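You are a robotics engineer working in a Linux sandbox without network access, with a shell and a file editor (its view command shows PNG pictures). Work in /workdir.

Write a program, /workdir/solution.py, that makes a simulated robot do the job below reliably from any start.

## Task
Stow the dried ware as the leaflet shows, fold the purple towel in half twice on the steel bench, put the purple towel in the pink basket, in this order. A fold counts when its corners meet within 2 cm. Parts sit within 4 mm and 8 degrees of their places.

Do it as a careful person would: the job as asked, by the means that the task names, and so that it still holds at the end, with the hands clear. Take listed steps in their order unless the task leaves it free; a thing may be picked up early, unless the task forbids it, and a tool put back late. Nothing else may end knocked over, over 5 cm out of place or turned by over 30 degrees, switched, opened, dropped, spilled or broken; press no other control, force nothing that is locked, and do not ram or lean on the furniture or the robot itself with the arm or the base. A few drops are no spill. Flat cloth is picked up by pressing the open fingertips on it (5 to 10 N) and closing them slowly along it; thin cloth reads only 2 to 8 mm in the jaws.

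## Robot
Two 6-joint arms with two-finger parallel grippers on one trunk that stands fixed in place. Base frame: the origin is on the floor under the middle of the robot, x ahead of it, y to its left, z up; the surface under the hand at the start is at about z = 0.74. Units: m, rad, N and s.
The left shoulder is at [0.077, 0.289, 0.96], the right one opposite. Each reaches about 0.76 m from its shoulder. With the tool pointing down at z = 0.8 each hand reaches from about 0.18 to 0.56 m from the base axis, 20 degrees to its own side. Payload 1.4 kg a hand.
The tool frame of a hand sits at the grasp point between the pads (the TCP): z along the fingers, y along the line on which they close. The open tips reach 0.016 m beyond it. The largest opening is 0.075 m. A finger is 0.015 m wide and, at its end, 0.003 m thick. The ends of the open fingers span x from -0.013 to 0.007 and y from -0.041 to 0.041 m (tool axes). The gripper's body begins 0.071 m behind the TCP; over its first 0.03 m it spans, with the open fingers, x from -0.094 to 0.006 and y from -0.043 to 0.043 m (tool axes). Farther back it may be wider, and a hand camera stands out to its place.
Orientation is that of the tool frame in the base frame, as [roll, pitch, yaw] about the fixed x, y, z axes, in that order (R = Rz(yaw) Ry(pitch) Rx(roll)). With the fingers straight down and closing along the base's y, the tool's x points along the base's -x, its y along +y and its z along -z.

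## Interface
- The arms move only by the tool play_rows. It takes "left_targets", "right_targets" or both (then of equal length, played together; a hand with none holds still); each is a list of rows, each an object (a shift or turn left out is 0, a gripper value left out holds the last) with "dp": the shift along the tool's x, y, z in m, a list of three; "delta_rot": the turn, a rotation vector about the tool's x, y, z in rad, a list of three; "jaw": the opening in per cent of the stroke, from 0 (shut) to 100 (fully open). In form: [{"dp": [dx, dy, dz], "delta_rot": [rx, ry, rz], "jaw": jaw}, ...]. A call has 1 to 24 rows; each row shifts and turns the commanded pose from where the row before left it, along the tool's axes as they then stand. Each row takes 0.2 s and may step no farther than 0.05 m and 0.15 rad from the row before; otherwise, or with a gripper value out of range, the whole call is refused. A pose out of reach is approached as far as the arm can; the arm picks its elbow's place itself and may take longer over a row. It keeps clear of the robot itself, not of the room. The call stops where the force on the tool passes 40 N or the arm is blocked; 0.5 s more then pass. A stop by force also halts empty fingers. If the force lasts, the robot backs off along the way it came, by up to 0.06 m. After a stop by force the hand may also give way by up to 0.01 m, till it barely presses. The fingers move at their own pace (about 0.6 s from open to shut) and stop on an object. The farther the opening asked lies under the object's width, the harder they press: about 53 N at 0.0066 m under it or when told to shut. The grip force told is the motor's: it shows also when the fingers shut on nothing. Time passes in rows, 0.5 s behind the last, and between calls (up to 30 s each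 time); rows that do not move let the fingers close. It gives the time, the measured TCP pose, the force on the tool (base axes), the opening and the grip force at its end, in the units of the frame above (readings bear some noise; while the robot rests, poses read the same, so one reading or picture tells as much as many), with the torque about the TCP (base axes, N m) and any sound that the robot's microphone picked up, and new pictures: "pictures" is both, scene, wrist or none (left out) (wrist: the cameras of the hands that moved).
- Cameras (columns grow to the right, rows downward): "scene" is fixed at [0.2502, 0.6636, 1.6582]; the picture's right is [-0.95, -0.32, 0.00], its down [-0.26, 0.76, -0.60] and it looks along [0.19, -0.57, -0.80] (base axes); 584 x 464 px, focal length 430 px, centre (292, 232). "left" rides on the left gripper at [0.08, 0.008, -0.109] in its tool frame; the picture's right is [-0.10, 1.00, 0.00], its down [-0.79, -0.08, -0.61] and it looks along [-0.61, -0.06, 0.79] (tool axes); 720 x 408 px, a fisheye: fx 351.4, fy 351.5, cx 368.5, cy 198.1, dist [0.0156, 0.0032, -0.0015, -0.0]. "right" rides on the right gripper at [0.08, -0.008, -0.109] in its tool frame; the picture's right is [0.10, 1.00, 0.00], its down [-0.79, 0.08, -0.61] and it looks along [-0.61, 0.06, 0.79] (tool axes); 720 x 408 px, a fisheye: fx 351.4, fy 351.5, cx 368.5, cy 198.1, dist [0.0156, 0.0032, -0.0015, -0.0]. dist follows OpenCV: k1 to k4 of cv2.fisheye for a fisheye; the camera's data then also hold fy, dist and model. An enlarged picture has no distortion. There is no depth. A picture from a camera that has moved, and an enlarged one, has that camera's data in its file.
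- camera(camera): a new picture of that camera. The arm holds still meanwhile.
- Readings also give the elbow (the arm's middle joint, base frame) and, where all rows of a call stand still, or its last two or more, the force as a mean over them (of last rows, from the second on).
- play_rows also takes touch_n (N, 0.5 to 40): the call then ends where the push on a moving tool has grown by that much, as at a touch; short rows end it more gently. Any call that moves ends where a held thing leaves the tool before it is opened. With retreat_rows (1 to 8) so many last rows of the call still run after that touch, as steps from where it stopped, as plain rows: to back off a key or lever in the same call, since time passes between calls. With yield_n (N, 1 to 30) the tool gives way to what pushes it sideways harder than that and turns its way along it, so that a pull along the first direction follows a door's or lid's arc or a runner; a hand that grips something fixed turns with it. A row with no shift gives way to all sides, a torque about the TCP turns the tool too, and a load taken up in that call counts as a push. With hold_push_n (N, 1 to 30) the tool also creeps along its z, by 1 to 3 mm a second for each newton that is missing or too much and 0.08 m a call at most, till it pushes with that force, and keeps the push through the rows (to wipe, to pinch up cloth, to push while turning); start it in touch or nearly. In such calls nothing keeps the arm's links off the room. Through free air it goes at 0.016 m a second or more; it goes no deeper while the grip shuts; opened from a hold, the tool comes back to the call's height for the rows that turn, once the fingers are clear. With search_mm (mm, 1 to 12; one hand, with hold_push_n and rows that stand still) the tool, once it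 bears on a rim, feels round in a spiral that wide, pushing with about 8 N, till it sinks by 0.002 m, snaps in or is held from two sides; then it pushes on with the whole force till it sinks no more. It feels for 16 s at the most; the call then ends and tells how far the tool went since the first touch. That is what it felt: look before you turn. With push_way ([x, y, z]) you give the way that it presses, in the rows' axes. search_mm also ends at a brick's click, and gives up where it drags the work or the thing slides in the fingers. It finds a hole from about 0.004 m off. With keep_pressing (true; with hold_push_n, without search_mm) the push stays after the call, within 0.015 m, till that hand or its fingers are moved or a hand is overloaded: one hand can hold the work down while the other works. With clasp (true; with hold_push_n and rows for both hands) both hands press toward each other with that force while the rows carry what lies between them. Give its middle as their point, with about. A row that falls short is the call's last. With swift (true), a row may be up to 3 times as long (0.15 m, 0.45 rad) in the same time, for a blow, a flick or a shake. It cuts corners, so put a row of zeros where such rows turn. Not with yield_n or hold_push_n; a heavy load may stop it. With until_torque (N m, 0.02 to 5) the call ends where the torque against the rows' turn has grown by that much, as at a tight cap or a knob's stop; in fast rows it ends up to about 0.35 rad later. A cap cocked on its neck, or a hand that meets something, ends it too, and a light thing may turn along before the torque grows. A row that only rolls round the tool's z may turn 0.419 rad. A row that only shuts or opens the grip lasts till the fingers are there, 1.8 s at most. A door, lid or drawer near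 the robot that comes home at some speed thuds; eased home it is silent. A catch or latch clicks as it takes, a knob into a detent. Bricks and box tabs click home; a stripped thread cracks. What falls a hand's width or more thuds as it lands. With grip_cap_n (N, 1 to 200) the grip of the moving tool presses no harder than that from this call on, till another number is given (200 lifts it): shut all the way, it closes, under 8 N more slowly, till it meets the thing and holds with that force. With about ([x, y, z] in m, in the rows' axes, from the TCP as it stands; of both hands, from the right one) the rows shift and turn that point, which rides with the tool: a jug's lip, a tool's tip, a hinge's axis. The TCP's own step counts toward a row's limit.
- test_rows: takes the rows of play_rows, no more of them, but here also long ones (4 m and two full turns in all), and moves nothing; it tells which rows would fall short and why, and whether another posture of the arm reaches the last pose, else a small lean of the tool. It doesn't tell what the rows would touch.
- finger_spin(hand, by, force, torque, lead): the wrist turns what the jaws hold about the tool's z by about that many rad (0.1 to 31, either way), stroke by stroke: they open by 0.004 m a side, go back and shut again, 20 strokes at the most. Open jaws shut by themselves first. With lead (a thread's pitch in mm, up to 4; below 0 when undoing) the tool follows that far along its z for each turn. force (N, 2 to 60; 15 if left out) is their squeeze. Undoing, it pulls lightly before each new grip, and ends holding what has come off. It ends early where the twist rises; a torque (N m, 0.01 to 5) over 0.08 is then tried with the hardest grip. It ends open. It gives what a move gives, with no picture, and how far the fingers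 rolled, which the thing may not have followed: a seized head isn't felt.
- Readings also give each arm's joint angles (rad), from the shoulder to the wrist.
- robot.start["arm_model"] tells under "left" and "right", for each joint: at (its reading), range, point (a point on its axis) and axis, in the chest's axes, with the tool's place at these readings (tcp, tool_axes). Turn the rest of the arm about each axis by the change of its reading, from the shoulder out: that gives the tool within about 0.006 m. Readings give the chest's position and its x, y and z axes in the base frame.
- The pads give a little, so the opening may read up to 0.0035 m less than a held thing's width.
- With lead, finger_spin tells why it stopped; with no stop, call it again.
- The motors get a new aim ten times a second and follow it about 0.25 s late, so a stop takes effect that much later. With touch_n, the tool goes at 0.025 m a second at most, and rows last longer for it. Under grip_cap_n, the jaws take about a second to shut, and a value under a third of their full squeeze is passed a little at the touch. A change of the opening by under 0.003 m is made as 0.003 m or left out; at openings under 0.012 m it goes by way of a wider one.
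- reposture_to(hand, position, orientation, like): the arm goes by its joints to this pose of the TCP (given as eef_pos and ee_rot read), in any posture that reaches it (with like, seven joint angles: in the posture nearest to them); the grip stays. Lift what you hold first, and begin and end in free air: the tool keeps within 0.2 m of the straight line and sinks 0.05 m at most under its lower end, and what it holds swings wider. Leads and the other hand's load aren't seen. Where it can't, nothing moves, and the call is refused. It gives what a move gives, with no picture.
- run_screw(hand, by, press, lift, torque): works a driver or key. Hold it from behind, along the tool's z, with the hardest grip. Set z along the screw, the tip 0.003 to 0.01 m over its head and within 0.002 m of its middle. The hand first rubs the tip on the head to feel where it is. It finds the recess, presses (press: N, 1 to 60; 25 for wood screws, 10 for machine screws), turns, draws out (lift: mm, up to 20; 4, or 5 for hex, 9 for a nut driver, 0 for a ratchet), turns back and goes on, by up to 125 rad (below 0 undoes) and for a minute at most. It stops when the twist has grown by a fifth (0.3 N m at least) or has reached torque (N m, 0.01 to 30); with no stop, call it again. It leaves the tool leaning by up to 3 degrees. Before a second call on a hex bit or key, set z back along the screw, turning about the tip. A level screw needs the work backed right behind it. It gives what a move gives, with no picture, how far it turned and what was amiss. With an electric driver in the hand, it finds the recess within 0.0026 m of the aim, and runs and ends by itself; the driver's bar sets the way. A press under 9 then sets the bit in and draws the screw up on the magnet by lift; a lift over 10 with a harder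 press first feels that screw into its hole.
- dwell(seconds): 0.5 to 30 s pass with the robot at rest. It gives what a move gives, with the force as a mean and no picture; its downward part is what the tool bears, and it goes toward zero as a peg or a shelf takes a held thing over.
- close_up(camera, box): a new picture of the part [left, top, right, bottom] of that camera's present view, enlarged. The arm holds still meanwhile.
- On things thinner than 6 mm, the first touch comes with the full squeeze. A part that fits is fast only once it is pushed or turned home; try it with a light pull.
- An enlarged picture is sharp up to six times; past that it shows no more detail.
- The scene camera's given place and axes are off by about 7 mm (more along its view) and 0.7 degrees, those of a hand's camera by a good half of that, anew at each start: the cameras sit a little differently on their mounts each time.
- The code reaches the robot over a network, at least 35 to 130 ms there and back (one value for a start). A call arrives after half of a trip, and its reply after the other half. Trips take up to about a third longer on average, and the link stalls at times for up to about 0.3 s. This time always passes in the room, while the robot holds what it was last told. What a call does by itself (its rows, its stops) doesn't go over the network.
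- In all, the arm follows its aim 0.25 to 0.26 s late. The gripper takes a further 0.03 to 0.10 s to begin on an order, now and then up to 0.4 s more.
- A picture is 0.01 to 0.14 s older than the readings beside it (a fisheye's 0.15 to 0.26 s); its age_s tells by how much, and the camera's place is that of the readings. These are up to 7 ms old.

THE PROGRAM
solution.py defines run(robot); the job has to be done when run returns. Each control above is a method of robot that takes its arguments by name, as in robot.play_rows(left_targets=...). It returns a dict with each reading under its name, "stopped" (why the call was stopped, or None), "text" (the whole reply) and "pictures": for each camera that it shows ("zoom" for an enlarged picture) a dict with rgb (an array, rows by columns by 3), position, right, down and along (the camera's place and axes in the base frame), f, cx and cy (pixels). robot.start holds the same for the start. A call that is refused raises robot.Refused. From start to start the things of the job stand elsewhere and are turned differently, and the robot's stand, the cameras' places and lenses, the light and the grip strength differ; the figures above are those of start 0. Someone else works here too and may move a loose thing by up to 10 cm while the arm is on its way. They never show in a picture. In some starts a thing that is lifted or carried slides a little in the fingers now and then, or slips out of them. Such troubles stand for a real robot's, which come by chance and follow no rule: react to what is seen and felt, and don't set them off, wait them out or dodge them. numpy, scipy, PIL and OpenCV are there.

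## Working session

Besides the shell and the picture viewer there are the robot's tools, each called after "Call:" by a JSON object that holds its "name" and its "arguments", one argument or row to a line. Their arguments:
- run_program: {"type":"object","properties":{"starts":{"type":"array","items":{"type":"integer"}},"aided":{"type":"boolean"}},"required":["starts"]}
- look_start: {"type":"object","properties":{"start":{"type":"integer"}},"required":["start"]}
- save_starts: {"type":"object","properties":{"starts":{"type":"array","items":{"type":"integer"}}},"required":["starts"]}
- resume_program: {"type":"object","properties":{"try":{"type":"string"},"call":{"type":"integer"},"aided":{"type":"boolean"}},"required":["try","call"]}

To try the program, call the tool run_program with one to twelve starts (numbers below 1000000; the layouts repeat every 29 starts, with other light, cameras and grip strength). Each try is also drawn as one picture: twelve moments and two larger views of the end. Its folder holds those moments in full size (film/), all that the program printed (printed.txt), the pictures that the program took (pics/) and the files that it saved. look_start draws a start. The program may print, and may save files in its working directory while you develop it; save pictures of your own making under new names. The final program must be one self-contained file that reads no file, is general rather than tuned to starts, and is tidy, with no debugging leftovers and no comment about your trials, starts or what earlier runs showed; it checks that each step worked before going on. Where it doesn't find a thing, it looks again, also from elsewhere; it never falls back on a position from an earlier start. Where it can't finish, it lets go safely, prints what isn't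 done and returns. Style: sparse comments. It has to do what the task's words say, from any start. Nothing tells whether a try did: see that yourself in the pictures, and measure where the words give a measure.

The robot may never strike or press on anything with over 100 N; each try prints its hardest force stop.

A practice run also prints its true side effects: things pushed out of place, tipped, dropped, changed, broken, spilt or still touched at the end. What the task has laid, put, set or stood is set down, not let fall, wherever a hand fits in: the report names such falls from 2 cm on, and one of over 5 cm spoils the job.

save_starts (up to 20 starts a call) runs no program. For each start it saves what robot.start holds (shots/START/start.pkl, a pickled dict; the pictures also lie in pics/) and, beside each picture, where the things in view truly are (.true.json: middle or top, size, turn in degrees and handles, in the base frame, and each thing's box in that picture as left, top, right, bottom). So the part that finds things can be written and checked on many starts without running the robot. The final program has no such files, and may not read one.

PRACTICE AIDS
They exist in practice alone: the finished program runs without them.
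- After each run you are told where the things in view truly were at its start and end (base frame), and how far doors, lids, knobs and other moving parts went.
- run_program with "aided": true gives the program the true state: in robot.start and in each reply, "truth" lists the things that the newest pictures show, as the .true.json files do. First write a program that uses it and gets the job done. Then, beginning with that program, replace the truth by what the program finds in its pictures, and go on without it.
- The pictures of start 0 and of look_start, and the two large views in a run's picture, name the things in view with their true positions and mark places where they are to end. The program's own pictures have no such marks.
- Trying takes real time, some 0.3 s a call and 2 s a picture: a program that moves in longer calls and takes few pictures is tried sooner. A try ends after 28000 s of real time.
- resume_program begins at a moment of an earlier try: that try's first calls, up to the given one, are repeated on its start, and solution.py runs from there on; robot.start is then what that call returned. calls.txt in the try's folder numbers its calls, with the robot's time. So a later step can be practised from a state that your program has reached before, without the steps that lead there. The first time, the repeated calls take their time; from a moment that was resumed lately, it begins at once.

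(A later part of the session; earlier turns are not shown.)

```bash
cd /workdir; ls; wc -l src/*.py; cat src/g_towel.py
```

```text
__pycache__
basin_cases.pkl
basin_views.pkl
cal1.py
cal2.py
cal3.py
cal4.py
cals.pkl
crop.py
e.py
e1.py
e10.py
e2.py
e3.py
e4.py
e5.py
e5lib.py
e6.py
e6_R2.py
e7.py
e8.py
e9.py
ed.py
fin.py
kin.py
l2.sh
l3.sh
l4.sh
lad.py
ladle.npy
last.sh
m6.sh
mk.sh
mkroom.py
mont.py
off.py
old_g_towel.py
old_g_towel_066.py
old_g_towel_068.py
old_g_towel_074.py
old_g_towel_R1.py
old_g_towel_arch.py
old_g_towel_arch2.py
old_g_towel_hook.py
pics
runs
shots
solution.py
src
start0
t1.py
t10.py
t11.py
t11b.py
t12.py
t13.py
t14.py
t15.py
t16.py
t17.py
t18.py
t19.py
t2.py
t2.sh
t20.py
t21.py
t22.py
t23.py
t24.py
t25.py
t26.py
t27.py
t28.py
t29.py
t3.py
t30.py
t31.py
t32.py
t33.py
t34.py
t35.py
t36.py
t37.py
t38.py
t39.py
t4.py
t40.py
t41.py
t42.py
t43.py
t44.py
t5.py
t6.py
t7.py
t8.py
t9.py
tl.sh
tune.py
v
v009_0.pkl
v009_1.pkl
v009_21.pkl
v009_3.pkl
var
   178 src/a_core.py
   217 src/b_arm.py
   427 src/c_sight.py
   246 src/d_room.py
   149 src/dev.py
   424 src/e_ware.py
   334 src/f_ladles.py
    79 src/g_shape.py
   490 src/g_towel.py
    36 src/h_main.py
    55 src/x0.py
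  2635 total


CORNER_GAP, LAYER, WIDTH = 0.035, 0.0013, 0.272
NUDGED = vec(0.004, 0.008, 0.0005, 1e-5, 1e-5, 0.03)
HANG, BASKET, BASKET_RIM, BASKET_FLOOR = 0.295, 0.2, BENCH + 0.032, BENCH + 0.004


def tips(p, R):
    """The hand's pose that has the lower edge of the fingertips at p."""
    return p - R @ vec(np.clip(-0.025 * R[2, 0], -0.004, 0.004), 0, TIP), R


def box_round(view, p, size):
    corner = np.clip(view.project(p) - size / 2, 0, view.size - size).astype(int)
    return [*corner.tolist(), *(corner + size).tolist()]


def rolled(roll, facing=-90):
    """Tool axes: the fingers, one over the other, point toward facing and a little to its left."""
    return about(UP, facing + 90) @ about(AHEAD, -roll) @ tool(0, 18)


def trunk_gap(p, R):
    return hand_points(p, R, 0.03)[1][:, 0].min() - 0.185


def awkward(arm, p, R):
    """How ill a place of the fingertips suits an arm: above 3 it cannot be taken."""
    pose = tips(p, R)
    spare = arm.spare(*pose)
    return max(0, 0.3 - spare) + 9 * (spare < 0.08) - 150 * min(0, trunk_gap(*pose))


class Pinch:
    """A pinch across the hem, by a corner; the hem runs along, the side edge inward."""

    def __init__(self, arm, corner, inward, along, swing, lean):
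        along = unit(along + np.cross(inward, UP) * np.sign(np.cross(inward, UP) @ along))
        inward = unit(inward - along * (inward @ along))
        self.arm, self.swing, self.lean = arm, swing, lean
        self.p, self.R = at(corner, BENCH + 0.002) + 0.0125 * inward + TUNE['margin'] * along, tool(bearing(along) + swing, lean)
        # Where on the cloth the inner finger takes hold.
        inner = self.p - corner + about(UP, swing) @ inward * CORNER_GAP / 2
        self.depth, self.margin = inner @ inward, inner @ along
        self.cost = awkward(arm, self.p, self.R) + (swing / 35) ** 2 + abs(lean - 12) / 50


class Hem:
    """Two neighbouring corners; the left hand is for the first."""

    def __init__(self, shape, first, second):
        self.shape, self.corners = shape, (first, second)
        self.middle, chord = (first.p + second.p) / 2, first.p - second.p
        self.yaw = wrap(bearing(chord) - 90)
        length = (second.index - first.index) % len(shape.outline) * Shape.CELL
        self.doubt = (first.doubt + second.doubt + abs(length - SIDE) / 0.03 + abs(self.yaw) / 150
                      + 9 * (not 0.15 < np.linalg.norm(chord) < SIDE + 0.012))

    def pinches(self, arms, middle=None, spin=0.0, leans=(12, 2, 22)):
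        """The best pinch for each hand, as the hem lies or after a slide."""
        R, middle = about(UP, spin), self.middle if middle is None else middle
        return [min((Pinch(arm, middle + R @ (c.p - self.middle), *(R @ e for e in (c.back, c.forth)[::arm.sign]), swing, lean)
                     for swing in range(-20, 21, 10) for lean in leans), key=lambda pinch: pinch.cost)
                for arm, c in zip(arms, self.corners)]


class Cloth(Job):
    """Looking at cloth, and pinching, carrying and sliding it."""

    def __init__(self, room):
        super().__init__(room)
        self.tray, self.scene = max(room.all_of(TRAY), key=lambda tray: tray.p[1]), Camera(room.robot.start["pictures"]["scene"])
        self.far = min(room.stand.p[0] - 0.125, 0.48)
        self.lane = self.rim + TUNE['over'] + TUNE['lane'] - SIDE / 2
        self.last_seen = at(np.median(room.cloth, axis=0) if len(room.cloth) else (self.far - 0.15, self.lane), BENCH)

    @property
    def rim(self):
        """Where the tray's rim runs beside the towel."""
        return self.tray.point(self.far - 0.12 - self.tray.p[0], -0.155, 0)[1]

    def replace_tray(self, shift=0 * UP):
        """The tray is light: where a finger has pushed it, later pictures have to find its place anew."""
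        things, old = self.room.things, self.tray
        self.tray = things[things.index(old)] = Thing(TRAY, old.p + shift, old.R, NUDGED)

    def overlook(self, place):
        """Both hands look at a place, from its two sides."""
        paths = {}
        for arm in self.body.arms:
            p = vec(np.clip(place[0] + 0.04, 0.3, self.far - 0.03), np.clip(place[1], -0.3, 0.15) + 0.2 * arm.sign, 0.96)
            paths[arm] = [arm.leaned(at(arm.p, max(arm.p[2], 0.9)), arm.R), arm.leaned(p, tool(-45 * arm.sign), 0.1)]
        self.body.move({arm: path[:1] for arm, path in paths.items()})
        self.body.move({arm: path[1:] for arm, path in paths.items()}, jaw=0, rest=3)
        return [self.room.look(arm) for arm in self.body.arms]

    def see(self):
        """The towel's whole outline."""
        sweep = [vec(x, self.lane + y, BENCH) for y in (0, 0.25, -0.25) for x in (0.3, self.far)]
        for place in [self.last_seen, *sweep]:
            views = []
            with suppress(Again):
                for _ in range(3):
                    views += self.overlook(place)
                    shape = Shape(views, place)
                    if shape.sure.mean() > 0.97:
                        self.last_seen = shape.middle
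                        keep('see', self, views, shape)
                        self.views = views
                        return shape
                    place = shape.outline[~shape.sure].mean(0)
        raise GiveUp("the towel was not found")

    def corner_near(self, views, p, within, z=0.003):
        """The corner at a place, from the first picture that shows it clearly."""
        found = []
        for view in views:
            with suppress(Again):
                shape = Shape([view], p, z=BENCH + z)
                keep('corner', self, [view], shape)
                found += sorted((c for c in shape.corners() if dist(c.p, p) < within), key=lambda c: dist(c.p, p) + 0.005 * c.doubt)[:1]
            if found and found[-1].doubt < 0.8:
                break
        if not found:
            raise Again("a corner is not where it should be")
        return min(found, key=lambda c: c.doubt)

    def sighted(self, views, p):
        """A raised corner, where the pictures' rays to it meet."""
        rays = [unit(self.corner_near([view], p, 0.04, 0.01).p - view.p) for view in views]
        across = [np.eye(3) - np.outer(ray, ray) for ray in rays]
        return np.linalg.solve(sum(across), sum(M @ view.p for M, view in zip(across, views)))

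    def hover(self, places, gap):
        """places: {arm: (fingertips' place, axes)}. Brings the open hands near them, and looks."""
        poses = {arm: tips(p + 0.03 * UP - 0.04 * R[:, 2], R) for arm, (p, R) in places.items()}
        self.body.move({arm: [(at(p, 0.86), R), (p, R)] for arm, (p, R) in poses.items()}, jaw=gap, rest=3)
        return [self.room.look(arm) for arm in places]

    def press(self, places, thick, push):
        """Sets the open fingertips on the cloth; gives the options that keep them pressed."""
        body, poses = self.body, {arm: tips(p + (0.012 + thick) * UP, R) for arm, (p, R) in places.items()}
        body.move({arm: [pose] for arm, pose in poses.items()}, step=0.02, rest=1)
        for arm, pose in poses.items():
            body.trim(arm, *pose, 0.0015, 1)
        body.move({arm: [(arm.goal()[0] - (0.012 + 0.7 * thick) * UP, None)] for arm in poses}, step=0.005)
        options = {"hold_push_n": push, "push_way": unit(sum(-R[2] for _, R in places.values())).tolist()}
        body.play({arm: [{}] * 4 for arm in poses}, **options)
        return options

    def pinch(self, places, thick=0.0, push=6, drift=0 * UP):
        """Presses, and closes the fingers slowly along the cloth; the hand follows by drift per metre of gap."""
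        options = self.press(places, thick, push)
        for _ in range(4):
            gap = max(arm.gap for arm in places)
            with suppress(Again):
                self.body.grip(list(places), 0, int(gap / 0.004) + 1, drift * gap, **options)
                break
        tlog('pinched', self.body.reply, self.room)

    def slide_jaws(self, arm, gap, still, **options):
        """Brings the jaws to a gap; the finger that lies toward still keeps its place."""
        side = arm.R[:, 1] * np.sign(arm.R[:, 1] @ still)
        for _ in range(3):
            with suppress(Again):
                change = arm.gap - gap
                return self.body.grip([arm], gap, int(abs(change) / 0.004) + 1, side * change / 2, **options)

    def clamp(self, x, layers, push, skew=0.0):
        """The left hand takes all layers flat between its fingers, where they stand out over the tray's rim. Its lower finger
        gets deeper under them by pushing the rim ahead. Gives the place of the fingertips on the cloth."""
        body, arm, P = self.body, self.body.left, TUNE
        here, wide = vec(x, self.rim, BENCH), 0.04 + 0.005 * layers

        def pose(out, z, gap=wide, roll=P['roll']):
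            """By the place of the lower fingertip."""
            R = rolled(roll, skew - 90)
            return here + vec(0, out, z) - R @ vec(0.002, gap / 2 + 0.002, TIP), R

        self.park(body.right)
        self.travel(arm, *pose(0.055, 0.03), 0.88, jaw=wide, rest=3)
        self.room.look(arm)
        here[1], out = self.rim, P['out'] - push
        rel('before', here, self, AHEAD, ASIDE, 'ABCD'); trayerr(self)
        P.get('zoom') and tipzoom(self.room, arm, 400)
        body.go(arm, *pose(0.035, P['z'] + 0.001), step=0.01, rest=1)
        body.trim(arm, *pose(0.035, P['z']), 0.001, 1)
        body.shift(arm, (out - 0.035) * ASIDE, step=0.004, rest=1)
        body.trim(arm, *pose(out, P['z']), 0.002, 1)
        self.replace_tray(min(0, (arm.p - pose(P['out'], 0)[0])[1]) * ASIDE)
        log('   REL in', ((arm.p - pose(0, 0)[0]) * 1e3).round(1), arm.force); trayerr(self)
        rel('under', here, self, AHEAD, ASIDE, 'ABCD')
        P.get('zoom') and tipzoom(self.room, arm, 400)
        body.go(arm, *pose(out, P['z2']), step=0.003)
        stages = np.linspace((out, P['z2'], wide, P['roll']), (out - P['adv'], P['z2'], 0, P['roll2']), 13)[1:]
        with suppress(Again):
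            body.play({arm: [arm.row_to(arm.chain.pose(arm.solve(*pose(*stage))[0]), stage[2]) for stage in stages] + [{}]})
        rel('shut', here, self, AHEAD, ASIDE, 'ABCD'); log('   REL gap %.1f' % (1e3 * arm.gap), ((arm.p + TIP * arm.R[:, 2] - here) * 1e3).round(1))
        P.get('zoom') and tipzoom(self.room, arm, 400)
        if arm.gap < (layers - 0.4) * LAYER:
            self.slip_off(arm, ASIDE)
            raise Again("not all layers are in the fingers")
        return arm.p + TIP * arm.R[:, 2]

    def slip_off(self, arm, way):
        """Opens, and draws the lower finger out from under the cloth."""
        self.slide_jaws(arm, 0.028, -UP)
        self.body.shift(arm, 0.02 * way + 0.002 * UP, step=0.005)
        self.body.shift(arm, 0.04 * UP - 0.04 * arm.R[:, 2], step=0.014)

    def held_at(self, arm, p, R):
        """The pose with the fingertips at p, leaned no more than reach and trunk need."""
        poses = (tips(p, about(ASIDE, tilt) @ R) for tilt in range(0, 41, 4))
        pose = next((pose for pose in poses if trunk_gap(*pose) > 0), tips(p, R))
        for _ in range(2):
            pose = tips(p, arm.leaned(*pose, 0.07)[1])
        return pose

    def carry(self, paths, exact=False, **options):
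        """paths: {arm: [(fingertips' place, axes), ...]}."""
        paths = {arm: [self.held_at(arm, *pose) for pose in path] for arm, path in paths.items()}
        self.body.move(paths, **{"step": 0.02, "jaw": 0, "rest": 1, **options})
        if exact: tlog('  carried', self.body.reply, self.room)
        if min(arm.gap for arm in paths) < 0.0008:
            raise Again("the towel is not in the fingers")
        for arm in paths if exact else ():
            self.body.trim(arm, *paths[arm][-1], 0.002, 1)

    def let_go(self, arms, gap, by, sweep=0 * UP):
        """Opens while the hands shift, so that the held edge has room to fall, and lifts them."""
        self.body.grip(arms, gap, 8, by)
        tlog('  opened', self.body.reply, self.room)
        self.body.move({arm: [(arm.goal()[0] + sweep + 0.003 * UP, None), (arm.goal()[0] + sweep + 0.05 * UP, None)]
                        for arm in arms}, step=0.01)
        self.body.anchor(arms)

    def slide(self, start, end, spin):
        """Presses the open fingertips on the towel, and moves and turns it on the bench."""
        start, end = at(start, BENCH + 0.003), at(end, BENCH + 0.003)
        cost, arm, facing, lean = min(
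            ((awkward(arm, start, tool(facing, lean)) + awkward(arm, end, tool(facing + spin, lean)) + lean / 100, arm, facing, lean)
             for arm in self.body.arms for facing in range(-135, 136, 15) for lean in (0, 12, 24)), key=lambda way: way[0])
        log('slide', start, end, spin, cost, arm.side, facing, lean)
        if cost > 3:
            raise Again("the towel is out of reach")
        self.park(self.other(arm))
        self.travel(arm, *tips(start + 0.07 * UP, tool(facing, lean)), jaw=OPEN)
        options = self.press({arm: (start, tool(facing, lean))}, 0.0, 5)
        tlog('  pressed', self.body.reply, self.room)
        goal = arm.p + tips(end, tool(facing + spin, lean))[0] - tips(start, tool(facing, lean))[0]
        for _ in range(2):
            if dist(goal, arm.p) > 0.0015:
                self.body.go(arm, arm.goal()[0] + at(goal - arm.p, 0), tool(facing + spin, lean), step=0.008, angle=0.06, rest=2, **options)
            log('   slid', ((arm.p - goal) * 1e3).round(1)[:2])
        self.body.shift(arm, 0.07 * UP, step=0.015)
        self.body.anchor([arm])
        self.last_seen = end


class Folding(Cloth):
    """Spreads and folds the towel, and puts it in the basket."""

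    def hem_of(self, shape):
        corners = [c for c in shape.corners() if c.doubt < 1.5]
        hem = min((Hem(shape, a, b) for a, b in product(corners, corners) if a is not b), key=lambda h: h.doubt, default=None)
        log('   hems', sorted(round(float(Hem(shape, a, b).doubt), 2) for a, b in product(corners, corners) if a is not b)[:3])
        return hem if hem and hem.doubt < 4 else None

    def arrange(self, hem):
        """Slides the towel to where both hands can take its hem."""
        places = [(vec(x, self.lane + y, BENCH), spin) for x in (0.3, 0.32) for y in (-0.03, 0, 0.03)
                  for spin in np.arange(-30, 31, 10) - hem.yaw]
        middle, spin = min(places, key=lambda o: sum(p.cost for p in hem.pinches(self.body.arms, *o, (12,)))
                           + 2 * dist(o[0], hem.middle) + abs(o[1]) / 200)
        end = middle + about(UP, spin) @ (hem.shape.middle - hem.middle)
        self.slide(hem.shape.middle, end, np.clip(spin, -90, 90))

    def lay_out(self, pinches):
        """Hangs the towel by its hem and lays half of it down, its left edge over the rim; gives the two corners that lie."""
        hang = lambda: {p.arm: (vec(self.far, self.lane + (SIDE / 2 - p.margin - 0.001) * p.arm.sign, BENCH + HANG),
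                                tool(-90 * p.arm.sign + np.clip(p.swing, -10, 10), 15)) for p in pinches}
        self.carry({p.arm: [(p.p + 0.01 * UP, p.R), (p.p + 0.03 * UP, p.R)] for p in pinches}, step=0.01)
        self.body.anchor(self.body.arms)
        self.carry({p.arm: [(p.p + vec(0.03, 0, 0.07), p.R), (at((p.p + top) / 2, 0.93), blend((top, p.R), (top, R), 0.5)[1])]
                    for p, (top, R) in zip(pinches, hang().values())}, step=0.025, rest=0)
        for attempt in range(6):
            self.carry({arm: [(top - 0.04 * AHEAD, R), (top, R)] for arm, (top, R) in hang().items()}, step=0.025, rest=5)
            self.carry({arm: [(at(top, BENCH + 0.006) + vec(-(0.252 + TUNE['back'] * (arm.sign > 0)) * np.sin(t), 0, 0.25 * np.cos(t)), R)
                              for t in np.radians([8, 22, 36, 50, 64])] for arm, (top, R) in hang().items()}, rest=3)
            views, middle = [self.room.snap(arm) for arm in self.body.arms], vec(self.far - 0.06, self.lane, BENCH)
            with suppress(Again):
                right = self.corner_near(views[::-1], middle - WIDTH / 2 * ASIDE, 0.06)
                short = self.rim + TUNE['over'] - WIDTH - right.p[1]
                log('   far', right.p, round(right.doubt, 2), 'short %.0f' % (short * 1e3))
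                rel('far', vec(0, self.rim, 0), self, AHEAD, ASIDE, 'AB')
                self.lane += (0.8 if attempt == 0 else 0.6) * short
                if abs(short) < 0.0035 + 0.0005 * attempt and right.doubt < 1.3:
                    left = self.sighted(views, right.p + WIDTH * ASIDE)
                    log('   REL seen', ((np.array([right.p, left]) - (0, self.rim, BENCH)) * 1e3).round().ravel(), 'len %.0f' % (1e3 * dist(left, right.p)))
                    if abs(dist(left, right.p) - WIDTH) < 0.009:
                        return at(left, BENCH), at(right.p, BENCH)
        raise Again("the towel does not lie flat")

    def first_fold(self, hem):
        arms, pinches = self.body.arms, hem.pinches(self.body.arms)
        log('   pinches', [(p.swing, p.lean, round(float(p.cost), 2)) for p in pinches])
        if max(p.cost for p in pinches) > 0.8:
            return self.arrange(hem)
        views = self.hover({p.arm: (p.p, p.R) for p in pinches}, CORNER_GAP)
        for view, corner in zip(views, hem.corners):
            seen = self.corner_near([view], corner.p, 0.012).p
            log('   hover', ((seen - corner.p) * 1e3).round(1))
            corner.p = (corner.p + seen) / 2
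        pinches = hem.pinches(arms)
        self.pinch({p.arm: (p.p, p.R) for p in pinches})
        if max(arm.gap for arm in arms) > 3 * LAYER:
            raise Again("too much cloth is in the fingers")
        self.fold_over(pinches, self.lay_out(pinches))

    def fold_over(self, pinches, ends):
        arms, P = self.body.arms, TUNE
        side = unit(ends[0] - ends[1])
        way, paths = np.cross(side, UP), {}
        for p, end in zip(pinches, ends):
            left = p.arm.sign > 0
            end = at(end, BENCH + 0.014 + P['z1'] * left) - (p.depth + P['x1'][left]) * way + (P['y1'] - p.margin * p.arm.sign) * side
            paths[p.arm] = [(end + x * 1e-3 * way + z * 1e-3 * UP, about(side, -P['tip'] * t) @ p.arm.R) for x, z, t in P['arc']]
        self.carry(paths)
        log('   tipped', [round(float(np.degrees(np.arcsin(arm.R[:, 2] @ way)))) for arm in arms]); tlog('  carried', self.body.reply, self.room)
        P.get('zoom') and [self.room.robot.close_up(camera=arm.side, box=[160, 0, 560, 400]) for arm in arms]
        # The inner fingers pin the cloth while the hem unfolds.
        options = self.press({arm: (path[-1][0] - 0.012 * UP, path[-1][1]) for arm, path in paths.items()}, 0.002, 4)
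        tlog('  pressed', self.body.reply, self.room)
        self.body.grip(arms, 0.045, 10, 0.021 * way, **options)
        self.body.play({arm: [{}] * 2 for arm in arms}, **options)
        tlog('  opened', self.body.reply, self.room)
        self.body.move({arm: [(arm.goal()[0] + 0.05 * UP, None)] for arm in arms}, step=0.01)
        self.body.anchor(arms)
        self.last_seen = (ends[0] + ends[1]) / 2 - SIDE / 4 * way

    def edges(self, view, *xs):
        """How far the towel's left end stands out at some places, by a picture from over the rim, where height does not mislead."""
        shape = Shape([view], vec(xs[0], self.rim, BENCH), z=BENCH + 0.016)
        keep('edge', self, [view], shape)
        strips = [shape.outline[(abs(shape.outline[:, 0] - x) < 0.01) & shape.sure, 1] for x in xs]
        if not all(map(len, strips)):
            raise Again("the towel's end is not seen")
        rel('true', vec(0, self.rim, 0), self, AHEAD, ASIDE, 'ABCD'); trayerr(self)
        out = [y[y > y.max() - 0.006].mean() for y in strips]
        log('   REL edge', ((np.array(out) - self.rim) * 1e3).round(1), (np.array(xs) * 1e3).round())
        return out

    def far_edge(self, x):
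        """How far ahead the end on the rim lies, by the fixed camera, which looks along it. Only changes of this are true."""
        place = vec(x, self.rim - 0.02, BENCH + 0.015)
        view = Camera(self.room.robot.close_up(camera="scene", box=box_round(self.scene, place, vec(120, 96)))["pictures"]["zoom"])
        outline = Shape([view], place, z=place[2]).outline
        ahead = outline[outline[:, 1] > outline[:, 1].max() - 0.035, 0]
        log('   REL scene %.1f %.1f' % (ahead.min() * 1e3, ahead.max() * 1e3))
        if abs(np.ptp(ahead) - 0.142) > 0.025:
            raise Again("the towel's end is not seen")
        return ahead.max()

    def clampable(self, shape, inset, least, most):
        """The left end's far corner, its edge at an inset from that, and its skew, if it stands out over the rim by the
        right amount; else slides it so."""
        arm, (_, axes, (long, _)) = self.body.left, shape.box()
        skew = wrap(2 * bearing(axes[:, 0]) - 180) / 2 * (long > 0.2)
        x = shape.outline[shape.outline[:, 1] > shape.outline[:, 1].max() - 0.06, 0].max()
        self.travel(arm, vec(x - 0.085, self.rim + 0.008, 0.9), tool(), jaw=OPEN, rest=3)
        view = self.room.snap(arm)
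        self.room.refit([view], self.tray, (16, 10, 6, 3))
        corner, edge = self.edges(self.room.take_in(view), x - 0.02, x - inset)
        if least < edge - self.rim < most and abs(skew) < 6:
            return vec(x, corner, BENCH), edge, skew
        short, pivot = self.rim + (least + most) / 2 - edge, vec(x - inset, edge, BENCH)
        short += np.sign(short) * TUNE['more']
        self.slide(shape.middle, pivot + short * ASIDE + about(UP, -skew) @ (shape.middle - pivot), -skew)

    def second_fold(self, corner, edge, skew):
        """The left hand hangs the strip by its left end, lays the other end over the rim, and folds it back."""
        arm, P, x = self.body.left, TUNE, corner[0] - TUNE['al']
        self.park(self.body.right)
        self.travel(arm, *self.held_at(arm, vec(x, self.rim - 0.17, 0.88), rolled(20)), rest=2)
        before = self.far_edge(x)
        held = self.clamp(x, 2, np.clip(self.rim + P['bite2'] - edge, 0, 0.008), skew)
        here, reach, excess = vec(held[0], self.rim, BENCH), P['rest'] + edge - held[1] - 0.227, -1
        path = lambda origin, *stages: {arm: [(origin + vec(0, y, z), rolled(roll)) for y, z, roll in stages]}
        self.carry(path(here, (-0.005, 0.05, 50), (-0.03, 0.15, 40)), rest=0)
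        for attempt in range(5):
            if excess < 0:
                self.carry(path(here, (-0.03, HANG, 30)), rest=0)
                self.carry(path(here, (0.085, HANG, 30)), step=0.015, rest=6)
                rel('hung', here, self, AHEAD, ASIDE, 'ABCD')
                self.carry(path(here, (0.05, 0.255, 28), (-0.015, 0.225, 26), (-0.075, 0.19, 24), (-0.125, 0.14, 22), (reach, 0.1, 20)),
                           True, step=0.015)
            else:
                self.carry(path(here, (-0.1, 0.115, 25), (reach, 0.1, 20)), True, step=0.014)
            rel('laid', here, self, AHEAD, ASIDE, 'ABCD')
            shift = self.far_edge(x) - before
            self.carry(path(here, (-0.1, 0.115, 25), (-0.05, 0.1, 35)), step=0.014, rest=3)
            view = self.room.snap(arm)
            self.room.refit([view], self.tray, (16, 10, 6, 3))
            target, middle = self.edges(view, corner[0] + shift - 0.02, corner[0] + shift - P['al3'])
            excess = middle - self.rim - P['free']
            if -0.005 < excess < 0.003 + 0.001 * attempt:
                break
            reach += 0.004 * (excess < 0) - excess
        end = vec(held[0] + shift + P['dx'], target - P['k'] * (corner[1] - held[1]) - P['short'], BENCH + P['ze'])
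        log('   REL shift %.1f depth %.1f %.1f' % (shift * 1e3, (corner[1] - held[1]) * 1e3, (edge - held[1]) * 1e3))
        self.carry(path(end, (-0.03, 0.05, 50), (0, 0.022, 55), (0, 0, 55)), True, step=0.012)
        rel('tips', arm.p + TIP * arm.R[:, 2], self, AHEAD, ASIDE, 'ABCD')
        P.get('zoom') and tipzoom(self.room, arm, 400)
        self.slip_off(arm, ASIDE)
        self.last_seen = end - SIDE / 4 * ASIDE

    def folds_in(self, shape):
        """How often the outline says that the towel is folded in half."""
        _, _, (long, short) = shape.box()
        log('   box', shape.box()[0], round(bearing(shape.box()[1][:, 0])), '%.0f %.0f' % (long * 1e3, short * 1e3), 'fill %.3f' % (shape.area / long / short))
        if shape.area < 0.83 * long * short:
            return 0
        return 1 if abs(long - SIDE) < 0.015 and abs(short - 0.142) < 0.012 else 2 if long < 0.17 and short > 0.11 else 0

    def find_basket(self):
        """The basket's middle, and the heading of its sides."""
        arm = self.body.left
        for x, y in product((0.03, -0.15), (0.22, 0.05, 0.35)):
            place, views = self.room.stand.point(x, y, BASKET_RIM - BENCH), []
            with suppress(Again):
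                for aside in (0, 15, -15):
                    views += filter(None, [self.view_of(arm, place, aside, 0.4)])
                    shape = Shape(views, place, pink, BASKET_RIM)
                    place, axes, sides = shape.box()
                    keep('basket', self, views, shape)
                    log('   basket', place, bearing(axes[:, 0]), sides, shape.sure.mean())
                    if shape.sure.mean() > 0.8 and sides[1] > 0.18:
                        # The near wall's outside widens the outline; the far rim is true.
                        facing = (bearing(axes[:, 0]) + 45) % 90 - 45
                        return place + heading(facing) * (((shape.outline - place) @ heading(facing)).max() - BASKET / 2), facing
        raise GiveUp("the basket was not found")

    def stow(self, corner, edge, basket, facing):
        """Takes the folded towel by its open end, and lays it in the basket with the spine trailing."""
        arm, P, way = self.body.left, TUNE, heading(facing)
        log('CYC before', own(self, -90))
        held = self.clamp(corner[0] - P['al3'], 4, np.clip(self.rim + P['bite4'] - edge, 0.002, 0.015))
        self.carry({arm: [(held + vec(0, y, z), rolled(52)) for y, z in ((-0.01, 0.04), (-0.04, 0.11), (-0.04, 0.17))]}, step=0.015, rest=0)
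        log('CYC up    ', own(self, -90))
        origin = at(basket + (SIDE / 4 - P['al3']) * np.cross(UP, way), BASKET_FLOOR)
        path = lambda *stages: {arm: [(origin + x * way + z * UP, rolled(roll, facing)) for x, z, roll in stages]}
        self.carry(path((-0.2, 0.185, 50), (0.05, 0.185, 50)), step=0.025, angle=0.09, rest=4)
        self.carry(path((0.05, 0.135, 50), (0.03, 0.1, 50), (-0.005, 0.055, 46), (-0.033, 0.022, 42), (-0.04, 0.011, 42)), True, step=0.01)
        rel('down', basket, self, way, np.cross(UP, way), 'ABCD')
        P.get('zoom') and tipzoom(self.room, arm, 400)
        self.slip_off(arm, -0.8 * way)
        rel('left', basket, self, way, np.cross(UP, way), 'ABCD')
        log('CYC after ', own(self, facing))
        self.last_seen = basket

    def put_down(self):
        """After a mishap: lowers what is in the fingers, and lets go."""
        arms = [arm for arm in self.body.arms if 0.0008 < arm.gap < 0.015]
        for arm in self.body.arms:
            arm.aim = arm.read_pose()
        if arms:
            with suppress(Again):
                self.carry({arm: [(vec(max(arm.p[0] - 0.7 * (arm.p[2] - BENCH), 0.26), arm.p[1], BENCH + 0.012), arm.R)] for arm in arms})
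        with suppress(Again):
            self.let_go([arm for arm in self.body.arms if arm.p[2] < 0.9] or self.body.arms, 0.04, 0.003 * UP)

    def run(self):
        for _ in range(TUNE.get('tries', 14)):
            shape = self.see()
            folds = self.folds_in(shape)
            try:
                if folds == 2:
                    if end := self.clampable(shape, TUNE['al3'], *TUNE['o3']):
                        return self.stow(*end[:2], *self.find_basket())
                elif folds == 1:
                    if end := self.clampable(shape, TUNE['al'], *TUNE['o2']):
                        self.second_fold(*end)
                elif hem := self.hem_of(shape):
                    self.first_fold(hem)
                else:
                    break
            except Again as why:
                log('   AGAIN', why)
                self.put_down()
        raise GiveUp("the towel could not be folded")
```

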